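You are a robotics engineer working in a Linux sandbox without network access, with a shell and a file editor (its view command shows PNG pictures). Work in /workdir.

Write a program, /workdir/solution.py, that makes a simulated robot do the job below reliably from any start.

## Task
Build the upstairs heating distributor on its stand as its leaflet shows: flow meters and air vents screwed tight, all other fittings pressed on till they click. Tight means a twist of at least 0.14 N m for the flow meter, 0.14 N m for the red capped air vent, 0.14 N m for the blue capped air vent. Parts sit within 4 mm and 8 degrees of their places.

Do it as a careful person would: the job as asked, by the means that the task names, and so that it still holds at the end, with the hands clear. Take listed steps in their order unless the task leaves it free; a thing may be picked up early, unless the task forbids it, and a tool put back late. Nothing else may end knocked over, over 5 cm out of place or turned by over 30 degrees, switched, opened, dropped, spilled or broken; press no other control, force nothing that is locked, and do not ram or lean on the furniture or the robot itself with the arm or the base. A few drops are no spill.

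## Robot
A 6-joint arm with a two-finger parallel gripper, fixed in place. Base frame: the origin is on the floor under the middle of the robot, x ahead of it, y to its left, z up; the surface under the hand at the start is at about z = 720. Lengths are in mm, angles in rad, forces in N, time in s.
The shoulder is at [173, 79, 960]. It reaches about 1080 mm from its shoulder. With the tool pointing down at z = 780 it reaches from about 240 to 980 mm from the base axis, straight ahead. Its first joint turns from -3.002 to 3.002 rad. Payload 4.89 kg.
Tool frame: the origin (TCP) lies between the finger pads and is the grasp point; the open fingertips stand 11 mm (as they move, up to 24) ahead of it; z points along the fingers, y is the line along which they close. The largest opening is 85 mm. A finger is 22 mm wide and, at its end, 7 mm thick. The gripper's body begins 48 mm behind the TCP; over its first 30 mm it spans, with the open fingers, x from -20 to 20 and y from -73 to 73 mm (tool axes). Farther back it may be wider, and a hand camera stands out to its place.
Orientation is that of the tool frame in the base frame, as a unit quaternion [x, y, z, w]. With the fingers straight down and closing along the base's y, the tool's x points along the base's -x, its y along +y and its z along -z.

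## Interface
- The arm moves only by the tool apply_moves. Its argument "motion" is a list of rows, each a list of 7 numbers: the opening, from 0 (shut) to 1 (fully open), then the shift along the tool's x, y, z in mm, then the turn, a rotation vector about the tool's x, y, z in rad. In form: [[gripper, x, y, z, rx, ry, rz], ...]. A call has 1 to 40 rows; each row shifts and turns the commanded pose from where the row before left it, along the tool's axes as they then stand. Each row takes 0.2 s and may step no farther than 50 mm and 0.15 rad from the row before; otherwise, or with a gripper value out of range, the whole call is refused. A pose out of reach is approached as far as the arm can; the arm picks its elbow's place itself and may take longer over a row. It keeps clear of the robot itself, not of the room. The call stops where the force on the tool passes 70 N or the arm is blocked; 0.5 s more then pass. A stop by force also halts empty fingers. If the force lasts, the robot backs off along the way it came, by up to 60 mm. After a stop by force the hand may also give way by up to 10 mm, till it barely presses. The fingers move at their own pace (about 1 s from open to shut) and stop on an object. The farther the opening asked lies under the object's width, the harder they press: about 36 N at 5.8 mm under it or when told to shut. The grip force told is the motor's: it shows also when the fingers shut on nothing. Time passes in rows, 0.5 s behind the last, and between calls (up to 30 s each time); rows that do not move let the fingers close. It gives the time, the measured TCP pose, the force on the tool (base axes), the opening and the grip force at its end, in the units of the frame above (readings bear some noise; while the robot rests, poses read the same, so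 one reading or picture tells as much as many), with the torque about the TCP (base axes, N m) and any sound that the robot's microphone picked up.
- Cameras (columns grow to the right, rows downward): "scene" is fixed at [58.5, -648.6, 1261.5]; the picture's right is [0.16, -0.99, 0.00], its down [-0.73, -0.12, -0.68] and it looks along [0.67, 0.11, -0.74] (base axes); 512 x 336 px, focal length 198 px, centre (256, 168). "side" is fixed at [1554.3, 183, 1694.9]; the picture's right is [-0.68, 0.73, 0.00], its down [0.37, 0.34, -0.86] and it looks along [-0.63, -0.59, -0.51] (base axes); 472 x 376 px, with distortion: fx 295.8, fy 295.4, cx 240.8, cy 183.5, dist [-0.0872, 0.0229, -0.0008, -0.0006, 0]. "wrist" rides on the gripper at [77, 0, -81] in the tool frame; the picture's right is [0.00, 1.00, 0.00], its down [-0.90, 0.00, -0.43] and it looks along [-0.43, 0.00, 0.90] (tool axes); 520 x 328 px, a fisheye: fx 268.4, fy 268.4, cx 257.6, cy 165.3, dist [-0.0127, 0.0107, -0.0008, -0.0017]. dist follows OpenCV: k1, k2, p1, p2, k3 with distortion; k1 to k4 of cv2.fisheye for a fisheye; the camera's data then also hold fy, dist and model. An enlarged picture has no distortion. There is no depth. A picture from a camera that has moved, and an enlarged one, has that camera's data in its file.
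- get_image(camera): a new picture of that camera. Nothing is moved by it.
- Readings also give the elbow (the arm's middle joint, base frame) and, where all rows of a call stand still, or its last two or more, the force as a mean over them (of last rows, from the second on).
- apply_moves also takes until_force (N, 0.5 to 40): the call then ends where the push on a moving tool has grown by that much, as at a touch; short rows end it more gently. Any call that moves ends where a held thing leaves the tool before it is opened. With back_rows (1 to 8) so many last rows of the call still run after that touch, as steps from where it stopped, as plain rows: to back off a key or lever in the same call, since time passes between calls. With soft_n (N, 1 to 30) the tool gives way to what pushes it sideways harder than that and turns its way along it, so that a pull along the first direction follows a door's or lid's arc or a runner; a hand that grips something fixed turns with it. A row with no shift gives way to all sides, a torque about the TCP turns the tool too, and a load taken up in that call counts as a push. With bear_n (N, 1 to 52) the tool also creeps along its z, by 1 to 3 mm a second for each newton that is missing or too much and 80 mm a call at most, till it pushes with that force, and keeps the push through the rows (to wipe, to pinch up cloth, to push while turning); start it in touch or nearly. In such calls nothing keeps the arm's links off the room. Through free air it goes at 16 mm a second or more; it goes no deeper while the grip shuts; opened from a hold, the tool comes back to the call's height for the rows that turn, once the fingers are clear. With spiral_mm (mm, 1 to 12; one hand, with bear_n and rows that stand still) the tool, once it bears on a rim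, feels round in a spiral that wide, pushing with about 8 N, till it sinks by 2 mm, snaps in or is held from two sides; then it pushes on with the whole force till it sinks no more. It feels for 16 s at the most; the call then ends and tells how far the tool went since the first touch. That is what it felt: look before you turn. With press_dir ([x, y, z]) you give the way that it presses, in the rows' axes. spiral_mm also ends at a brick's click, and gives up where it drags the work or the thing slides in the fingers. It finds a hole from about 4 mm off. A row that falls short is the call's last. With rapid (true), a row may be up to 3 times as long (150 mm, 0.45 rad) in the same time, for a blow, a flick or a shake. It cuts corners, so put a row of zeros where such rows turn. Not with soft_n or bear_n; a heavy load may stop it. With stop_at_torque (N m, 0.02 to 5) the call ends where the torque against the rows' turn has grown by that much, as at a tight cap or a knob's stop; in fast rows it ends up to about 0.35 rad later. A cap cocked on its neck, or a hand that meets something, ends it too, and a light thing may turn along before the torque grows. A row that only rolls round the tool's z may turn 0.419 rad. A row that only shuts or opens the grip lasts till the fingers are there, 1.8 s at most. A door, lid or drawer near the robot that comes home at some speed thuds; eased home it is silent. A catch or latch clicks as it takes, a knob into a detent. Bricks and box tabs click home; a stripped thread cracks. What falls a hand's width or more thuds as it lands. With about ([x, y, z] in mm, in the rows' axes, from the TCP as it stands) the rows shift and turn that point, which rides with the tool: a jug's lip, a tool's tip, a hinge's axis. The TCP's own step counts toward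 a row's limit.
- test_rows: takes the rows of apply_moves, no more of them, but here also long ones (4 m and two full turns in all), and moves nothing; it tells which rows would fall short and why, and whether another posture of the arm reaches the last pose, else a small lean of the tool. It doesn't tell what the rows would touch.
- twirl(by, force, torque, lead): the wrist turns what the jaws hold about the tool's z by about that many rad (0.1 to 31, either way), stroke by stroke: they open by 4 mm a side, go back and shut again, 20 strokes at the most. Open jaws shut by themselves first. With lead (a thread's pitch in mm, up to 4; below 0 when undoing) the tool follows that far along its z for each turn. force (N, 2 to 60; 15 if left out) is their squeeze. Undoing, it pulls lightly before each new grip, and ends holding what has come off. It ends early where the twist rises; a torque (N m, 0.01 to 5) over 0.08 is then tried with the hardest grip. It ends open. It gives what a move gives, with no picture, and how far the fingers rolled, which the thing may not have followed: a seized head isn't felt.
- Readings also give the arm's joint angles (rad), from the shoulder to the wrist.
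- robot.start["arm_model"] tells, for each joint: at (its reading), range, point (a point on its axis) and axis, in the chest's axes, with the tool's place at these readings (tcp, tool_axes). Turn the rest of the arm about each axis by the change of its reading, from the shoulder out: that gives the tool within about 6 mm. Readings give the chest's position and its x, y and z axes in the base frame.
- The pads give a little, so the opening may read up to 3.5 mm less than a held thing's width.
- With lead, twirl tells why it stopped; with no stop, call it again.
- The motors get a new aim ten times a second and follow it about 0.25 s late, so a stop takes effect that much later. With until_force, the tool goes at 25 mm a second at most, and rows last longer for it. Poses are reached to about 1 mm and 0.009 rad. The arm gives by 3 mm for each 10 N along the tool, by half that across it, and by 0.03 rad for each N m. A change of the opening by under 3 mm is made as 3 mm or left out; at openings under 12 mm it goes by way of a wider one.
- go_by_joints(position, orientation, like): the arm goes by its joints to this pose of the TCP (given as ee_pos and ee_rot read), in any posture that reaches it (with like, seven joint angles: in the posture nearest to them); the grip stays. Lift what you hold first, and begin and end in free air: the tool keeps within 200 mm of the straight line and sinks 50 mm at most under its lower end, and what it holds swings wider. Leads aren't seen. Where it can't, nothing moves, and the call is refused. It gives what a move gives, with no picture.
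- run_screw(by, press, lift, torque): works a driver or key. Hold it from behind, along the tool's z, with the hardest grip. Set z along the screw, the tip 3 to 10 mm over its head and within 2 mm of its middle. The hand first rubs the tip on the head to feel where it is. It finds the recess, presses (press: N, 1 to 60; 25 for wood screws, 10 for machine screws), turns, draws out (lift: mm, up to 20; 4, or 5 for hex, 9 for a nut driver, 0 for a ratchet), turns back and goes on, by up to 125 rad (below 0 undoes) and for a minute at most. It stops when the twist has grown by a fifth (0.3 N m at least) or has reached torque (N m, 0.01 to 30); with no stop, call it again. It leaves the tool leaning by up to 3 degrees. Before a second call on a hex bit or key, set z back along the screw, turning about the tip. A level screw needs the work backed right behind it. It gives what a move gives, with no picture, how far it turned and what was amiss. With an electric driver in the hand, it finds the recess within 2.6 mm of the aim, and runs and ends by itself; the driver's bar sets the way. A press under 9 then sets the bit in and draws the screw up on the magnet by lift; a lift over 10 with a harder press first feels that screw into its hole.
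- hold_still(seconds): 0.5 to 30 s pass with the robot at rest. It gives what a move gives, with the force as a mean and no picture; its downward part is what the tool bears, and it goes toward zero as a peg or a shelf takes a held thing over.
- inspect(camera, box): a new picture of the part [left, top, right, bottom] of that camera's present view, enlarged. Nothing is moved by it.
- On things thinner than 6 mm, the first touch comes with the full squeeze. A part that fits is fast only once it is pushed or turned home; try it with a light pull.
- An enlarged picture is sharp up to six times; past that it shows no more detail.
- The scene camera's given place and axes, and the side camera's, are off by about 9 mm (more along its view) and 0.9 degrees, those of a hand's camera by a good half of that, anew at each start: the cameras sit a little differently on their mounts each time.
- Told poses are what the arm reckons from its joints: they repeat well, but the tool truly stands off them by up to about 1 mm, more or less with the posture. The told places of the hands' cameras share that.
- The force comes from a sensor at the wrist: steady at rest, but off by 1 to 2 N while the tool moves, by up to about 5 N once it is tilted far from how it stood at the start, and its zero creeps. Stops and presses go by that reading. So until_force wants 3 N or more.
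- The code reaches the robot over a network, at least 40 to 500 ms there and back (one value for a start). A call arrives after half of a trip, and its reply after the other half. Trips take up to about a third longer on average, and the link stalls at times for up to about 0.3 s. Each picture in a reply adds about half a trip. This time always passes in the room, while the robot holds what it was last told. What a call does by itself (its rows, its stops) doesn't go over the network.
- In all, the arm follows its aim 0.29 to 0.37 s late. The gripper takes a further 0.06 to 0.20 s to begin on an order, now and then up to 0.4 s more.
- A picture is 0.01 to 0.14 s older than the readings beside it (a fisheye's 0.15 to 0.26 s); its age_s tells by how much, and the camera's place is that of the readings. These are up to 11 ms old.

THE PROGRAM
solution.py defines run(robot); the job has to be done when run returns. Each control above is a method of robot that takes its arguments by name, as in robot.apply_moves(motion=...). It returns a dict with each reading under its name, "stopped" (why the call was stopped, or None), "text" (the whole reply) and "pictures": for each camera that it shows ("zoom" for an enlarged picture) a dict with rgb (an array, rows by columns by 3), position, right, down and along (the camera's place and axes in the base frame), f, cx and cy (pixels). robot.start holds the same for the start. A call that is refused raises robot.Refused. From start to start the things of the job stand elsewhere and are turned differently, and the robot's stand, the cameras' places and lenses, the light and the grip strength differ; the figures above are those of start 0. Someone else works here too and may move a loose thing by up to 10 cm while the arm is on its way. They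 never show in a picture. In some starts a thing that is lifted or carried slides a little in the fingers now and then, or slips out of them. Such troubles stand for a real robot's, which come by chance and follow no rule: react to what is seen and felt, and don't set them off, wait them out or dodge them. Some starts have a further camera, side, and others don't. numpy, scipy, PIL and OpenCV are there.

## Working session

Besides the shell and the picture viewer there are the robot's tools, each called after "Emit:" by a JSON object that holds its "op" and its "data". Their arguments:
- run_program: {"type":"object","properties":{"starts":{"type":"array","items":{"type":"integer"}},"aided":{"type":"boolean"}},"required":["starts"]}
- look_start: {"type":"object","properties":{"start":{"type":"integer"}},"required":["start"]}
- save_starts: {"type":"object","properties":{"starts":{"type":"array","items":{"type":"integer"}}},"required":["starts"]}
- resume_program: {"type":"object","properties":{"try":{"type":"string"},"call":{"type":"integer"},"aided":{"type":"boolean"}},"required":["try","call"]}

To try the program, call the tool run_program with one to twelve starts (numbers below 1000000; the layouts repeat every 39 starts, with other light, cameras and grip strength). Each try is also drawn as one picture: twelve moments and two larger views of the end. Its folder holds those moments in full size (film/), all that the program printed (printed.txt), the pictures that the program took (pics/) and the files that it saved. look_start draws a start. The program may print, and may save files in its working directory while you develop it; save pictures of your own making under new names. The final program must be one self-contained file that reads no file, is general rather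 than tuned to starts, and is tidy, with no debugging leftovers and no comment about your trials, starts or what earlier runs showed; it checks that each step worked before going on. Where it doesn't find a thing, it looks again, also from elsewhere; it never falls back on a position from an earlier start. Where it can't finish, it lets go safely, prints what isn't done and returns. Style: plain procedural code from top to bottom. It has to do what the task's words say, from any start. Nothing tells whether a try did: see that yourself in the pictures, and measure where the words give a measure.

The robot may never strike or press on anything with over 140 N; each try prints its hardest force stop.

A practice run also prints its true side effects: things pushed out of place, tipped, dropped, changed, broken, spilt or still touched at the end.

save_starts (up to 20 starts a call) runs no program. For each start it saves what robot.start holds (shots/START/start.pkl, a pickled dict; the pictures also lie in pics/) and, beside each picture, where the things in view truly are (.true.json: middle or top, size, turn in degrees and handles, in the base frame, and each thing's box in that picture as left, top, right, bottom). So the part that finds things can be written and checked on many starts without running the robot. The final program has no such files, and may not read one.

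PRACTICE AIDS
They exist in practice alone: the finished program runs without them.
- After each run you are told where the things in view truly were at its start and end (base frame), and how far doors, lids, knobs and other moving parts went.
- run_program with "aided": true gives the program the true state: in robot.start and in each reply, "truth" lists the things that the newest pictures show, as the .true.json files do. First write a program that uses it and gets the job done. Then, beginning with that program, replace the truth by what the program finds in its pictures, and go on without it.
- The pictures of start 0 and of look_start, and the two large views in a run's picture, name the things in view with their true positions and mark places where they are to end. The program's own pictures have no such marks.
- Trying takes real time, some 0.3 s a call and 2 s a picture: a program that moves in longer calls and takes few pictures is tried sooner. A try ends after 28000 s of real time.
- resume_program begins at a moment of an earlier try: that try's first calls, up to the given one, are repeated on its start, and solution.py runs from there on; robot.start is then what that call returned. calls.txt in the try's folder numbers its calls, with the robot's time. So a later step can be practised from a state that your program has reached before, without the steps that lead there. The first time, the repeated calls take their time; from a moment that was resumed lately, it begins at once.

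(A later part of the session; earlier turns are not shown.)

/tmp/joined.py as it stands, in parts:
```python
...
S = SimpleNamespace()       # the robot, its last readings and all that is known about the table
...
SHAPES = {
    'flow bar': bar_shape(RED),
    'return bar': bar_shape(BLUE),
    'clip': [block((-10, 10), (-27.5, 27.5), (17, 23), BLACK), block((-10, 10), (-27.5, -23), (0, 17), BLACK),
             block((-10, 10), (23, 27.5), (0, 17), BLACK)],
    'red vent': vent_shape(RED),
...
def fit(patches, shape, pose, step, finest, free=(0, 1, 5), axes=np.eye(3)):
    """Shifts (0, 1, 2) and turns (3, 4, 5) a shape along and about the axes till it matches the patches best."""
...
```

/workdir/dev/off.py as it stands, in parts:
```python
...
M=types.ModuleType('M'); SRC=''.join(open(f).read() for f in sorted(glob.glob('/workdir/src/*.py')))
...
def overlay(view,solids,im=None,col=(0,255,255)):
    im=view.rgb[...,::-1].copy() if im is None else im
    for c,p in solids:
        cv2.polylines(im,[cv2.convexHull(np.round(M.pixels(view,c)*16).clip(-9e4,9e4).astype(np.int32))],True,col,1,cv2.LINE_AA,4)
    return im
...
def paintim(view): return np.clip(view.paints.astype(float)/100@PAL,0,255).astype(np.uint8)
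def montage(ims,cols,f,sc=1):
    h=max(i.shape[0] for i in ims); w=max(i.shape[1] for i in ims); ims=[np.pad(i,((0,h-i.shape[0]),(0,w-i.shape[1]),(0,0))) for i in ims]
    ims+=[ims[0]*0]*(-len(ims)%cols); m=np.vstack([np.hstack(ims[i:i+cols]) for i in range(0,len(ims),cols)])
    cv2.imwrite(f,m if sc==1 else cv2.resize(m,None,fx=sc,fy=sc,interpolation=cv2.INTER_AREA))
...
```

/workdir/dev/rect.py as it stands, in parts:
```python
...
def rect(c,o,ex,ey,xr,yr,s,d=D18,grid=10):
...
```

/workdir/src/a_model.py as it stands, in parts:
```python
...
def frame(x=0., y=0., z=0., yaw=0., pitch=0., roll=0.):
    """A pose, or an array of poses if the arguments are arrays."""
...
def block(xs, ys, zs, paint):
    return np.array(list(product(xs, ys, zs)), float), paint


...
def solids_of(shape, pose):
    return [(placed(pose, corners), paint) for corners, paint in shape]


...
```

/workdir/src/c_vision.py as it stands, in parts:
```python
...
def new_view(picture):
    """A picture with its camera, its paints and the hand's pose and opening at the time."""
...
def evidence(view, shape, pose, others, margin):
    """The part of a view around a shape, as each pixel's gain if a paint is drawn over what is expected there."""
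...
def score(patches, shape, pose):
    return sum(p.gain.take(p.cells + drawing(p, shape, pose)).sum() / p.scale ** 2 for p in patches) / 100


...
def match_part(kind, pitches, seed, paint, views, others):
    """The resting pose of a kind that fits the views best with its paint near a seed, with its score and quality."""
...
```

View /workdir/view/b.png

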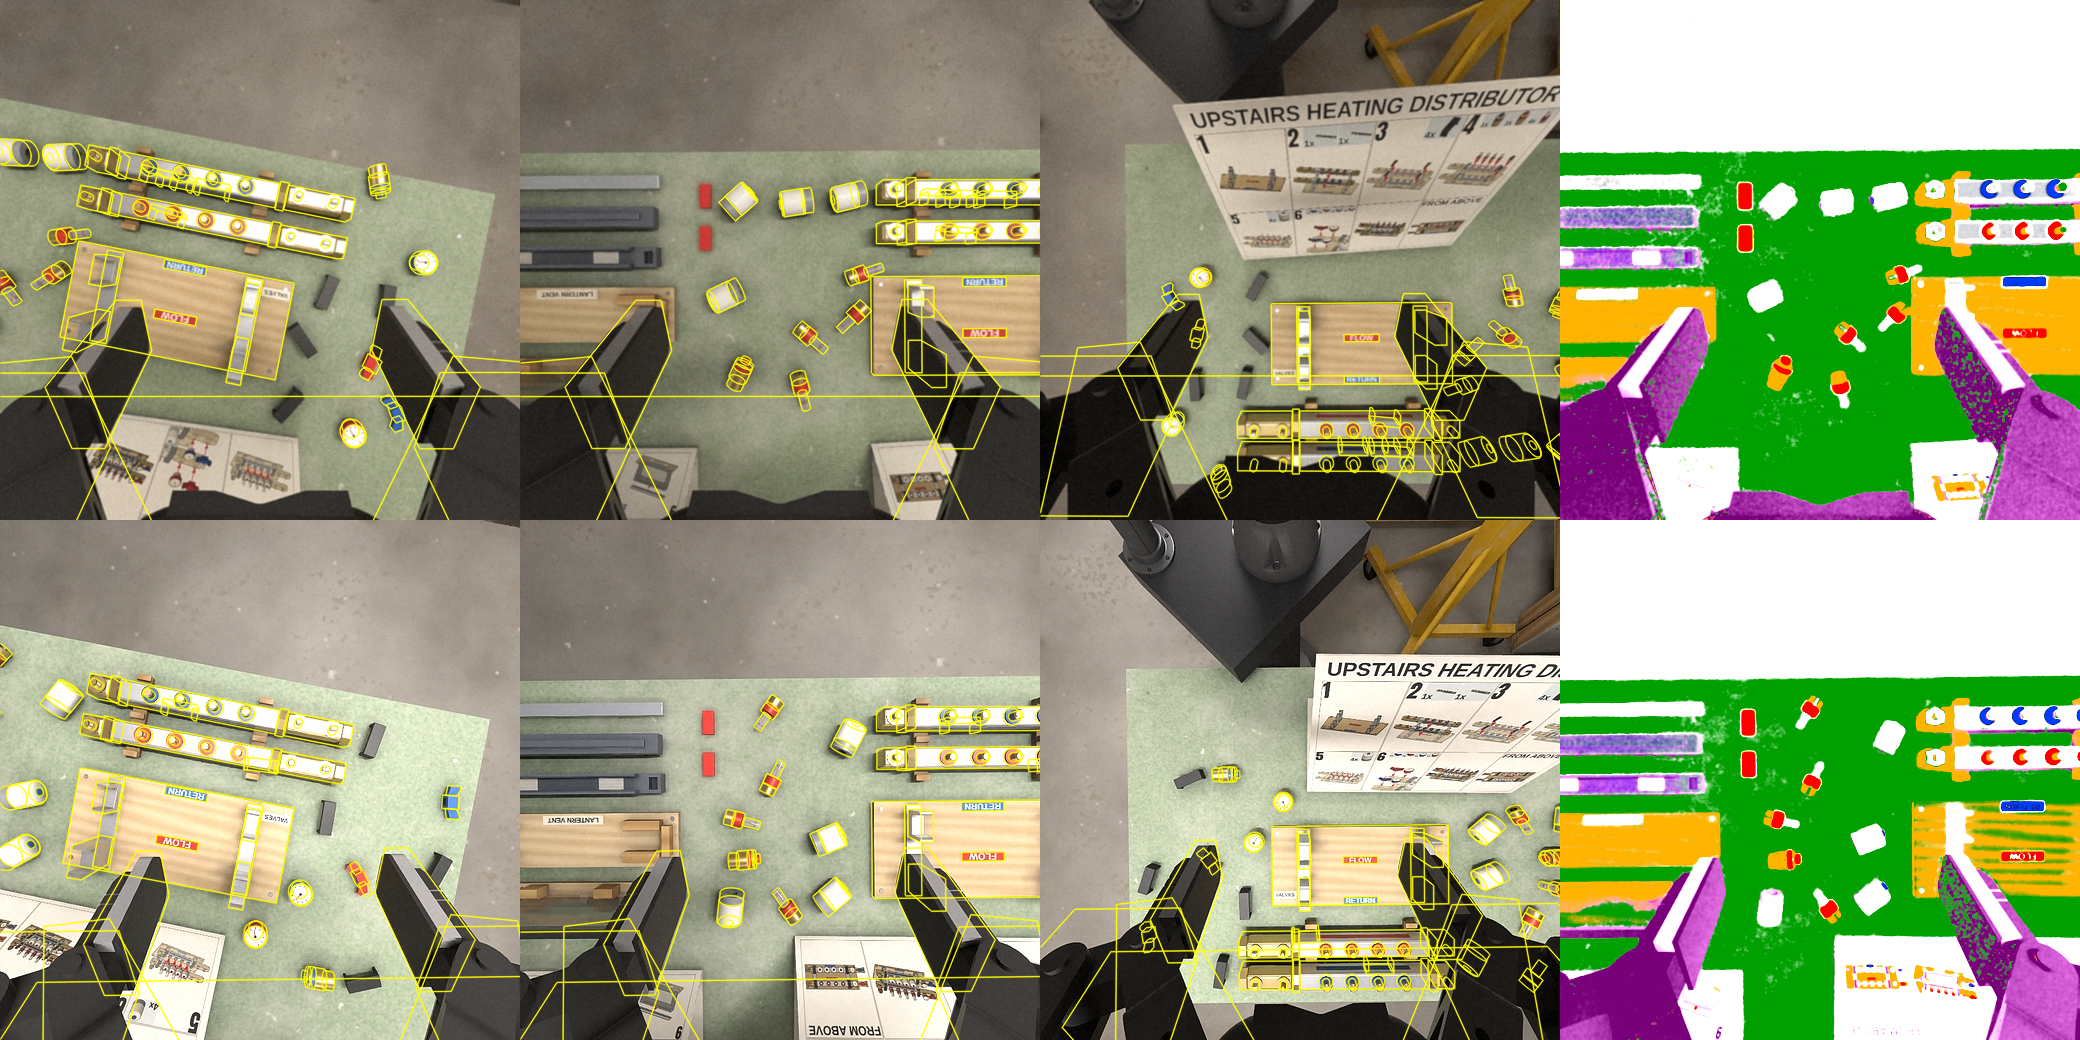

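View /workdir/view/a.png

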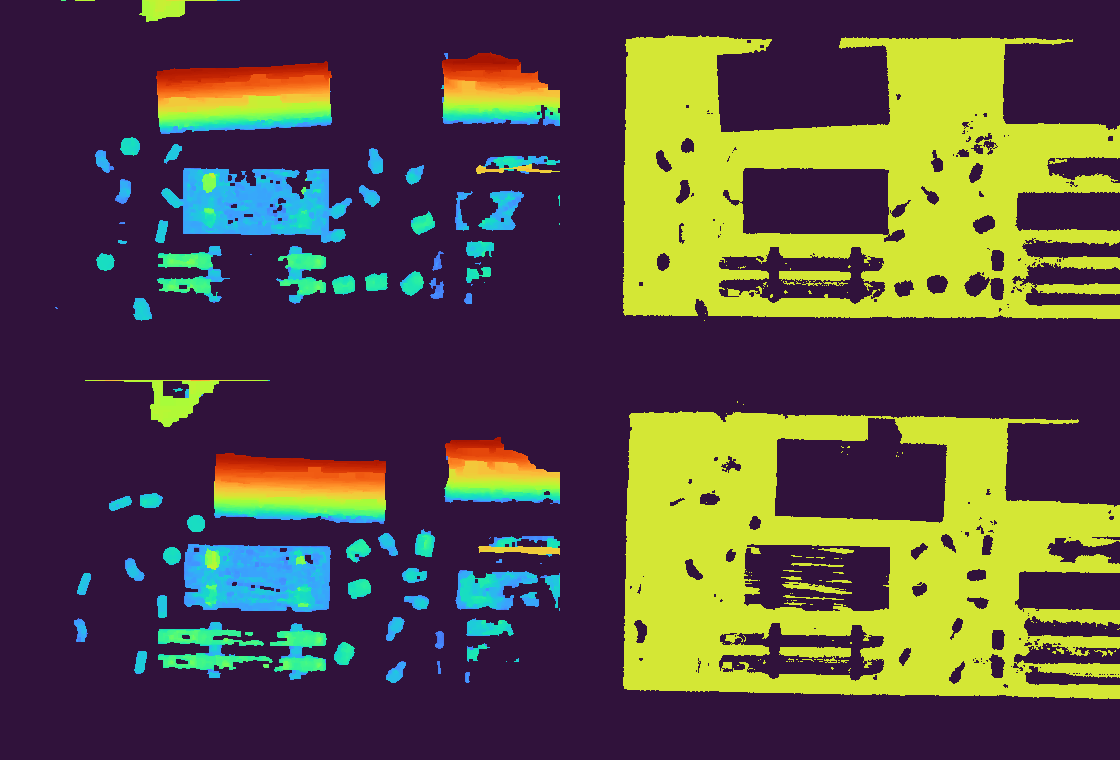

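```bash
cd /workdir; cat > dev/t4.py <<'E'
import sys; sys.path.insert(0,'dev')
from off import *
import ba,rect
from scipy.optimize import minimize
S.tint=(.24,.14,5.); S.width=85; S.held=None; S.tool=M.frame(0,0,-5000); S.mount_fix=np.eye(4); S.mount_fix[:3,3]=rect.D18[:3]; S.mount_fix[:3,:3]=Rot.from_rotvec(rect.D18[3:]).as_matrix()
V=[M.new_view(rect.P(n)) for n in (85,90,95,100,105,109,54,59,65,70,75,80)]
M.hand_outline=lambda v:np.zeros(v.rgb.shape[:2],bool)
montage([np.hstack([v.rgb[...,::-1],paintim(v)]) for v in V],3,'view/a.png',.6)
def hs(p,paint):
    hub,wing,a,b,c,d,e,f,g,h=p
    outline=((a,b),(c,d),(c,e),(f,g),(a,h))
    return [(np.array([(x,y*s,z) for x in (-wing,wing) for y,z in outline]),paint) for s in (-1,1)]+[M.block((-hub,hub),(-a,a),(0,h),paint)]
p0=np.array([9,5.5,11,4,27,8,22,22,24,16.])
m=M.match_part('blue handle',(np.pi/2,),np.array([640,115,740.]),M.BLUE,V[:3],[]); print(m.pose,m.quality)
P=[M.evidence(v,M.SHAPES['blue handle'],m.pose,[],10) for v in V[:3]]
pose=m.pose; p=p0.copy()
for it in range(8):
    pose,best=M.fit(P,hs(p,M.BLUE),pose,.5,.1,range(6))
    for k in range(10):
        for s in (.5,-.5,.2,-.2):
            q=p.copy(); q[k]+=s; v=M.score(P,hs(q,M.BLUE),pose)
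            if v>best: best,p=v,q
    print(p,best,pose[:3,3],pose[2,:3])
montage([overlay(v,M.solids_of(hs(p,2),pose)) for v in V[:3]],3,'view/b.png')
E
python dev/t4.py
```

```text
[[  0.    -0.97   0.22 636.61]
 [  0.     0.22   0.97 103.81]
 [ -1.     0.     0.   729.  ]
 [  0.     0.     0.     1.  ]] (np.float64(0.9147716015410016), np.float64(0.9790012324611301))
[ 9.5  4.8 11.2  3.5 27.   8.2 22.  22.  24.  16.2] 2902.2747915301798 [636.94 103.67 730.06] [-1.    0.02 -0.  ]
[ 9.5  4.5 11.   3.2 27.   8.4 22.2 21.8 24.  16.2] 2926.8621340644663 [636.68 103.67 730.18] [-1.    0.   -0.02]
[ 9.5  4.5 11.   3.  27.   8.4 22.2 21.8 24.  16.2] 2927.2980397557003 [636.68 103.67 730.18] [-1.    0.   -0.02]
[ 9.5  4.5 11.   3.  27.   8.4 22.2 21.8 24.  16.2] 2927.2980397557003 [636.68 103.67 730.18] [-1.    0.   -0.02]
[ 9.5  4.5 11.   3.  27.   8.4 22.2 21.8 24.  16.2] 2927.2980397557003 [636.68 103.67 730.18] [-1.    0.   -0.02]
[ 9.5  4.5 11.   3.  27.   8.4 22.2 21.8 24.  16.2] 2927.2980397557003 [636.68 103.67 730.18] [-1.    0.   -0.02]
[ 9.5  4.5 11.   3.  27.   8.4 22.2 21.8 24.  16.2] 2927.2980397557003 [636.68 103.67 730.18] [-1.    0.   -0.02]
[ 9.5  4.5 11.   3.  27.   8.4 22.2 21.8 24.  16.2] 2927.2980397557003 [636.68 103.67 730.18] [-1.    0.   -0.02]
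```

View /workdir/view/a.png

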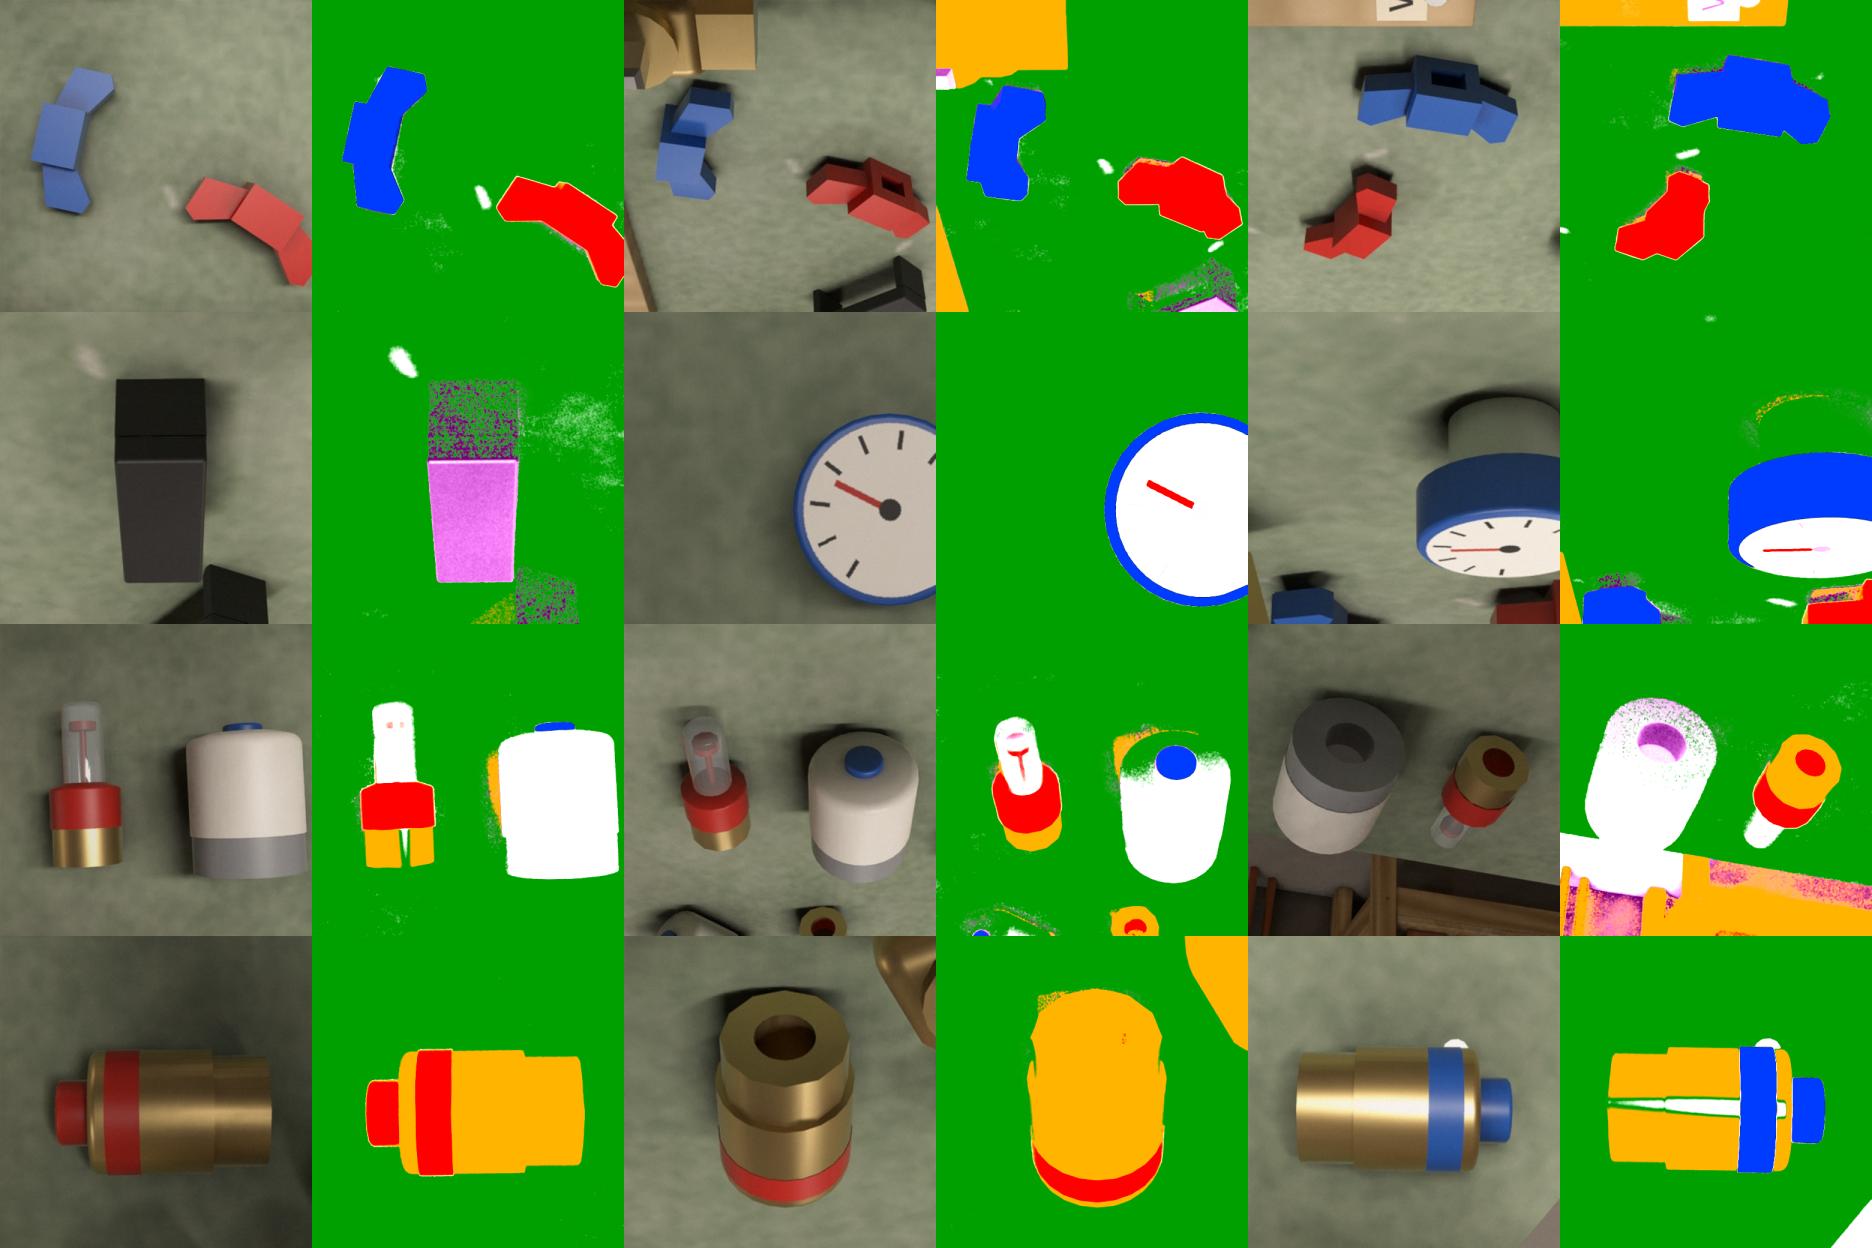

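View /workdir/view/b.png

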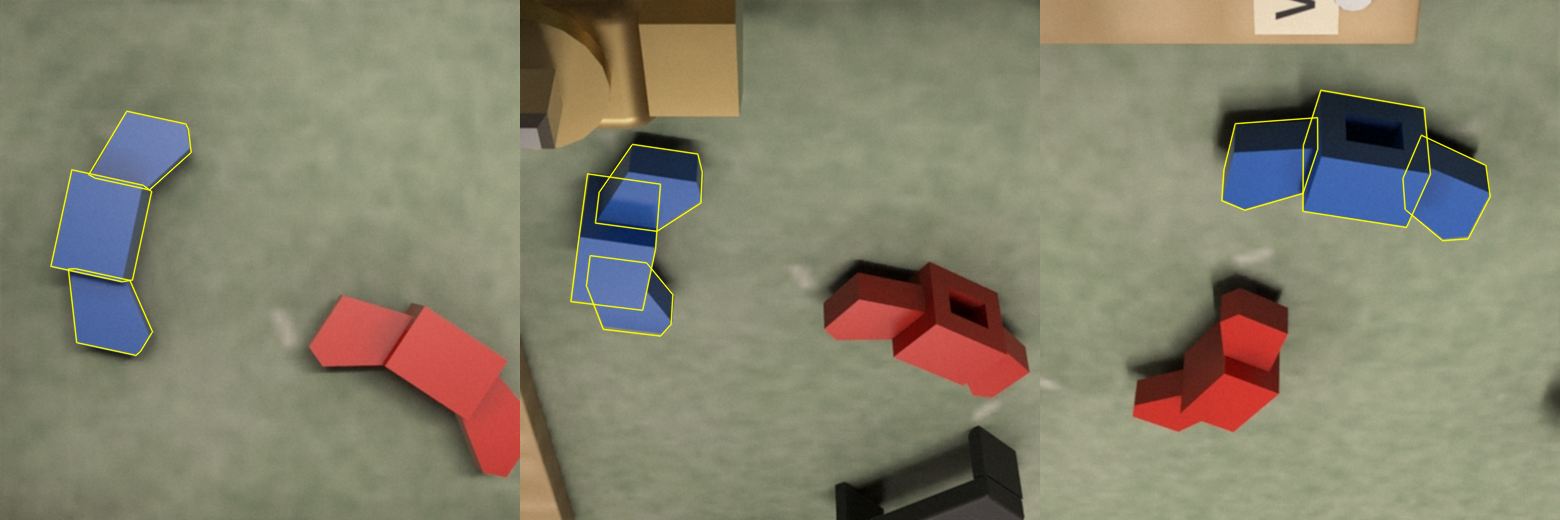

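```bash
cd /workdir; cut -c1-420 runs/011_start18/printed.txt | tail -45; grep -h -i -A3 "twirl\|rolled" runs/010_start18/printed.txt | cut -c1-600 | head -20
```

```text
twirl t 258.4 p [755.3, -74.2, 866.7] F [-0.09, 0.0, -0.39] T [0.02, -0.02, -0.01] w 38.1 0.0  ['fingers rolled: 3.997', 'strokes: 3']
-0.012
   truth flow meter [755.0, -75.0, 848.0] -24.0 0
twirl t 281.4 p [755.1, -74.0, 870.8] F [0.06, 0.06, 0.57] T [0.08, -0.14, -0.03] w 14.9 44.0 STOP ['fingers rolled: 2.618', 'strokes: 2', 'stopped: the grip shut on nothing']
-0.553
   truth flow meter [755.0, -74.0, 847.0] -174.0 0
{'stopped': 'the grip shut on nothing', 't': 281.4, 'ee_pos': [755.1, -74.0, 870.8], 'ee_rot': [-0.128, 0.992, -0.005, 0.004], 'ft_force': [-0.9, 0.1, -0.4], 'mean force': [0.06, 0.06, 0.57], 'torque': [0.08, -0.14, -0.03], 'width': 14.9, 'finger_force': 44.0, 'joint angles': [-0.297, 0.613, 0.0, 1.484, 2.107, 1.576, -0.553], 'elbow': [295.9, -65.1, 1308.1], 'chest position': [-0.0, 0.0, 960.0], 'chest axes': [[1.0, 
down t 290.0 p [559.7, 215.5, 757.0] F [-0.6, 0.0, -0.2] T [0.01, -0.08, 0.02] w 55.5 0.1  []
grip t 291.7 p [559.7, 215.5, 757.2] F [-0.4, -0.17, -0.04] T [-0.02, 0.01, 0.02] w 37.5 44.1  []
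touch t 302.7 p [664.7, 56.5, 831.9] F [-0.7, -0.1, -0.7] T [0.03, -0.09, 0.0] w 37.5 43.7 STOP []
[665.1         55.9        820.89275445]
push t 304.2 p [665.4, 56.2, 830.3] F [0.2, 0.7, 1.9] T [0.07, 0.0, 0.0] w 37.5 43.8  []
push t 305.7 p [665.3, 56.3, 829.7] F [-0.6, 0.7, 3.7] T [0.06, -0.04, 0.0] w 37.5 43.7  []
push t 307.2 p [665.3, 56.3, 827.1] F [-0.3, 1.1, 4.5] T [-0.04, 0.03, 0.0] w 37.5 43.8  []
push t 308.7 p [665.3, 56.5, 826.3] F [-1.0, 0.9, 6.8] T [0.04, 0.0, 0.01] w 37.5 44.0  []
push t 310.1 p [665.4, 56.3, 825.6] F [-2.0, 0.9, 9.8] T [0.07, -0.01, 0.0] w 37.5 43.3  []
push t 311.6 p [665.5, 56.6, 824.5] F [-2.8, 1.1, 13.5] T [0.05, 0.02, 0.0] w 37.5 44.0  []
push t 313.1 p [665.5, 56.4, 821.6] F [-1.7, 3.7, 10.5] T [0.04, -0.03, -0.02] w 37.5 43.8  ['heard: snap']
push t 314.6 p [665.5, 56.4, 821.6] F [-2.5, 3.9, 14.7] T [0.0, 0.04, 0.0] w 37.5 43.4  []
twirl t 227.8 p [755.7, -74.2, 867.3] F [-0.07, 0.27, -0.29] T [-0.05, -0.02, 0.0] w 38.1 0.0  ['fingers rolled: 12.008', 'strokes: 5']
   truth flow meter [755.0, -74.0, 849.0] -155.0 0
```

```bash
cd /workdir; ls; ls src dev runs; cat src/a_model.py src/b_space.py
```

```text
dev
pics
runs
shots
solution.py
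src
start0
view
dev:
ba.py
lay.py
mont.py
off.py
rect.py
survey_main.py
t1.py
t2.py
t3.py
t4.py
tile.py
x0.py

runs:
002_start1
004_start6
005_start18
006_start18
007_start18
008_start18
009_start18
010_start18
011_start18
013_start1
013_start13
013_start15
013_start26
013_start36
013_start4

src:
a_model.py
b_space.py
c_vision.py
"""Builds the upstairs heating distributor on its stand, in the order of its leaflet.

The wrist camera surveys the table, finds the stand, the bars and the fittings and maps what stands in the way.
A fitting that lies on its side is first stood up on a free spot. It is then taken from above and pressed on
till it clicks, or screwed on till it is tight. Lengths are in mm; poses are 4 x 4 matrices in the base frame.
"""
import time
from itertools import combinations, product
from types import SimpleNamespace

import cv2
import numpy as np
from scipy import ndimage
from scipy.optimize import least_squares
from scipy.spatial.transform import Rotation

S = SimpleNamespace()       # the robot, its last readings and all that is known about the table
TOP = 720.                  # height of the table
UP = np.array([0., 0., 1.])
DEG = np.pi / 180
inv = np.linalg.inv
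norm = np.linalg.norm


# ---------------------------------------------------------------------------------------------- poses and shapes

def frame(x=0., y=0., z=0., yaw=0., pitch=0., roll=0.):
    """A pose, or an array of poses if the arguments are arrays."""
    x, y, z, yaw, pitch, roll = np.broadcast_arrays(x, y, z, yaw, pitch, roll)
    turns = Rotation.from_euler('ZYX', np.stack([yaw, pitch, roll], -1).reshape(-1, 3))
    pose = np.zeros(x.shape + (4, 4))
    pose[..., :3, :3] = turns.as_matrix().reshape(x.shape + (3, 3))
    pose[..., :, 3] = np.stack([x, y, z, np.ones(x.shape)], -1)
    return pose


def placed(pose, points):
    """Points given in a pose's own axes, brought into the axes that the pose is given in."""
    return np.asarray(points, float) @ np.swapaxes(pose[..., :3, :3], -1, -2) + pose[..., None, :3, 3]


def unit(vector):
    return vector / norm(vector, axis=-1, keepdims=True)


def ramp(value, low, high):
    return np.clip((value - low) / (high - low), 0, 1)


def turn_between(a, b):
    return Rotation.from_matrix(a[:3, :3].T @ b[:3, :3]).as_rotvec()


# A shape is a list of convex solids, each one given as its corners and its paint.
GREEN, RED, BLUE, BRASS, WHITE, GREY, BLACK, ANY = range(8)


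def block(xs, ys, zs, paint):
    return np.array(list(product(xs, ys, zs)), float), paint


def drum(radius, zs, paint, x=0.):
    rim = np.arange(24) * 15 * DEG
    return np.array([(x + radius * np.cos(a), radius * np.sin(a), z) for z in zs for a in rim]), paint


def stand_shape():
    shape = [block((-180, 180), (-80, 80), (0, 12), BRASS),
             block((-35, 35), (4.75, 19.25), (12, 12.3), RED), block((-35, 35), (-78.25, -63.75), (12, 12.3), BLUE)]
    for side in (-1, 1):
        shape += [block((103 * side, 129 * side), (-75, 75), (12, 15), ANY),
                  block((105 * side, 125 * side), (-67.5, -22.5), (15, 57), ANY),
                  block((105 * side, 125 * side), (22.5, 67.5), (15, 89), ANY)]
    return shape


def bar_shape(paint):
    shape = [block((-125, 125), (-16, 16), (0, 32), ANY), block((139, 174), (-16, 16), (0, 32), BRASS),
             block((-242, -139), (-16, 16), (0, 32), BRASS)]
    shape += [block((126 * side, 139 * side), (-18, 18), (-3, 36), BRASS) for side in (-1, 1)]
    shape += [drum(13, (32, 34), paint, x) for x in PORTS] + [drum(6.5, (34, 46), BRASS, x) for x in PORTS]
    return shape + [drum(6, (32, 46), BRASS, x) for x in (VENT_X, DIAL_X, HANDLE_X)]


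def vent_shape(paint):
    return [drum(13, (0, 13.5), BRASS), drum(15, (13.5, 31), BRASS), drum(15, (31, 39), paint),
            drum(14.5, (39, 43), BRASS), drum(7.5, (43, 50), paint)]


def dial_shape(paint):
    return [drum(12, (0, 14), ANY), drum(18.75, (14, 27.5), paint), drum(17, (27.5, 28), WHITE)]


def handle_shape(paint):
    outline = ((11, 4), (27, 8), (27, 22), (22, 24), (11, 16))
    wings = [(np.array([(x, y * side, z) for x in (-5.5, 5.5) for y, z in outline]), paint) for side in (-1, 1)]
    return wings + [block((-9, 9), (-11, 11), (0, 16), paint)]


# The stand's x runs from the valve ends to the vents, its y from the return bar to the flow bar. A bar's origin
# is under the middle of its tube. A fitting's origin is the middle of its foot, and its z is up once it is on.
PORTS, VENT_X, DIAL_X, HANDLE_X = (-75, -25, 25, 75), 157, -156, -210
STAND = stand_shape()
SHAPES = {
    'flow bar': bar_shape(RED),
    'return bar': bar_shape(BLUE),
    'clip': [block((-10, 10), (-27.5, 27.5), (17, 23), BLACK), block((-10, 10), (-27.5, -23), (0, 17), BLACK),
             block((-10, 10), (23, 27.5), (0, 17), BLACK)],
    'red vent': vent_shape(RED),
    'blue vent': vent_shape(BLUE),
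    'meter': [drum(12.5, (0, 13.5), BRASS), drum(13, (13.5, 30), RED), drum(7, (30, 58), ANY)],
    'actuator': [drum(19.5, (0, 13.5), GREY), drum(20, (13.5, 47), WHITE), drum(18, (47, 49), WHITE),
                 drum(6.5, (49, 51.5), BLUE)],
    'red handle': handle_shape(RED),
    'blue handle': handle_shape(BLUE),
    'red dial': dial_shape(RED),
    'blue dial': dial_shape(BLUE),
}
CORNERS = {kind: np.vstack([corners for corners, _ in shape]) for kind, shape in SHAPES.items()}
MIDDLE = {kind: (corners.min(0) + corners.max(0)) / 2 for kind, corners in CORNERS.items()}

# The leaflet's steps. Each seat is: what goes there, on which bar (or on the stand), and its pose there.
STEPS = [
    [('flow bar', None, frame(0, 45, 62)), ('return bar', None, frame(0, -45, 29.5))],
    [('clip', bar, frame(x, 0, 16.5)) for bar in ('return bar', 'flow bar') for x in (-115, 115)],
    [('red vent', 'flow bar', frame(VENT_X, 0, 34)), ('blue vent', 'return bar', frame(VENT_X, 0, 34))]
    + [('meter', 'flow bar', frame(x, 0, 34)) for x in PORTS],
    [('actuator', 'return bar', frame(x, 0, 34)) for x in PORTS],
    [('blue handle', 'return bar', frame(HANDLE_X, 0, 34, np.pi / 2)),
     ('red handle', 'flow bar', frame(HANDLE_X, 0, 34, np.pi / 2)),
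     ('blue dial', 'return bar', frame(DIAL_X, 0, 34)), ('red dial', 'flow bar', frame(DIAL_X, 0, 34))],
]


def family(kind):
    return kind.split()[-1]


def resting(kind, x, y, yaw, pitch, level=TOP):
    """The pose of a part that rests on a level with its middle over x, y, pitched about its own y."""
    pose = frame(yaw=yaw, pitch=pitch)
    pose[..., :3, 3] -= placed(pose, [MIDDLE[kind]])[..., 0, :]
    pose[..., 0, 3] += x
    pose[..., 1, 3] += y
    pose[..., 2, 3] += level - placed(pose, CORNERS[kind])[..., 2].min(-1)
    return pose


def middle(part):
    return placed(part.pose, [MIDDLE[part.kind]])[0]


def solids_of(shape, pose):
    return [(placed(pose, corners), paint) for corners, paint in shape]


def known_solids(but=None):
    """The stand and all parts whose places are known, in the base frame."""
    solids = solids_of(STAND, S.stand)
    for part in S.parts:
        if part is not but and part is not S.held and part.pose is not None:
            solids += solids_of(SHAPES[part.kind], part.pose)
    return solids


def finger_reach(width):
    """How far the fingertips stand ahead of the TCP at an opening."""
    return np.sqrt(57.5 ** 2 - (width / 2 - 5.5) ** 2) - 33


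def hand_shape(width):
    """What the wrist camera sees of the hand, in the tool's axes."""
    tip, pad = finger_reach(width), width / 2
    shape = [block((-38, 38), (-38, 38), (-62, -52), ANY)]
    for side in (-1, 1):
        shape += [block((-11.5, 11.5), (side * pad, side * (pad + 9)), (tip - 38, tip), ANY),
                  block((-14, 14), (side * pad, side * (pad + 33)), (tip - 60, tip - 36), ANY),
                  (np.array([(x, side * y, z) for x in (-21, 21) for y, z in
                             ((pad, tip - 38), (pad + 15, tip - 40), (35, -64), (8, -64))]), ANY)]
    return shape


# ---------------------------------------------------------------------------------------------------- free space

CELL = 2.5


def lay_grid():
    """Lays the maps' grid over the table, round the stand."""
    S.map_pose = S.stand @ frame(-650, -450)
    x, y = np.meshgrid(np.arange(0, 1400, CELL), np.arange(0, 950, CELL))
    S.grid = placed(S.map_pose, np.dstack([x, y, 0 * x]))
    S.clutter = np.zeros(x.shape, np.float32)


def cells_of(points):
    """Row and column of the maps under each point."""
    cells = np.rint((points[..., :2] - S.map_pose[:2, 3]) @ S.map_pose[:2, :2] / CELL).astype(int)
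    return cells[..., 1].clip(0, S.grid.shape[0] - 1), cells[..., 0].clip(0, S.grid.shape[1] - 1)
```

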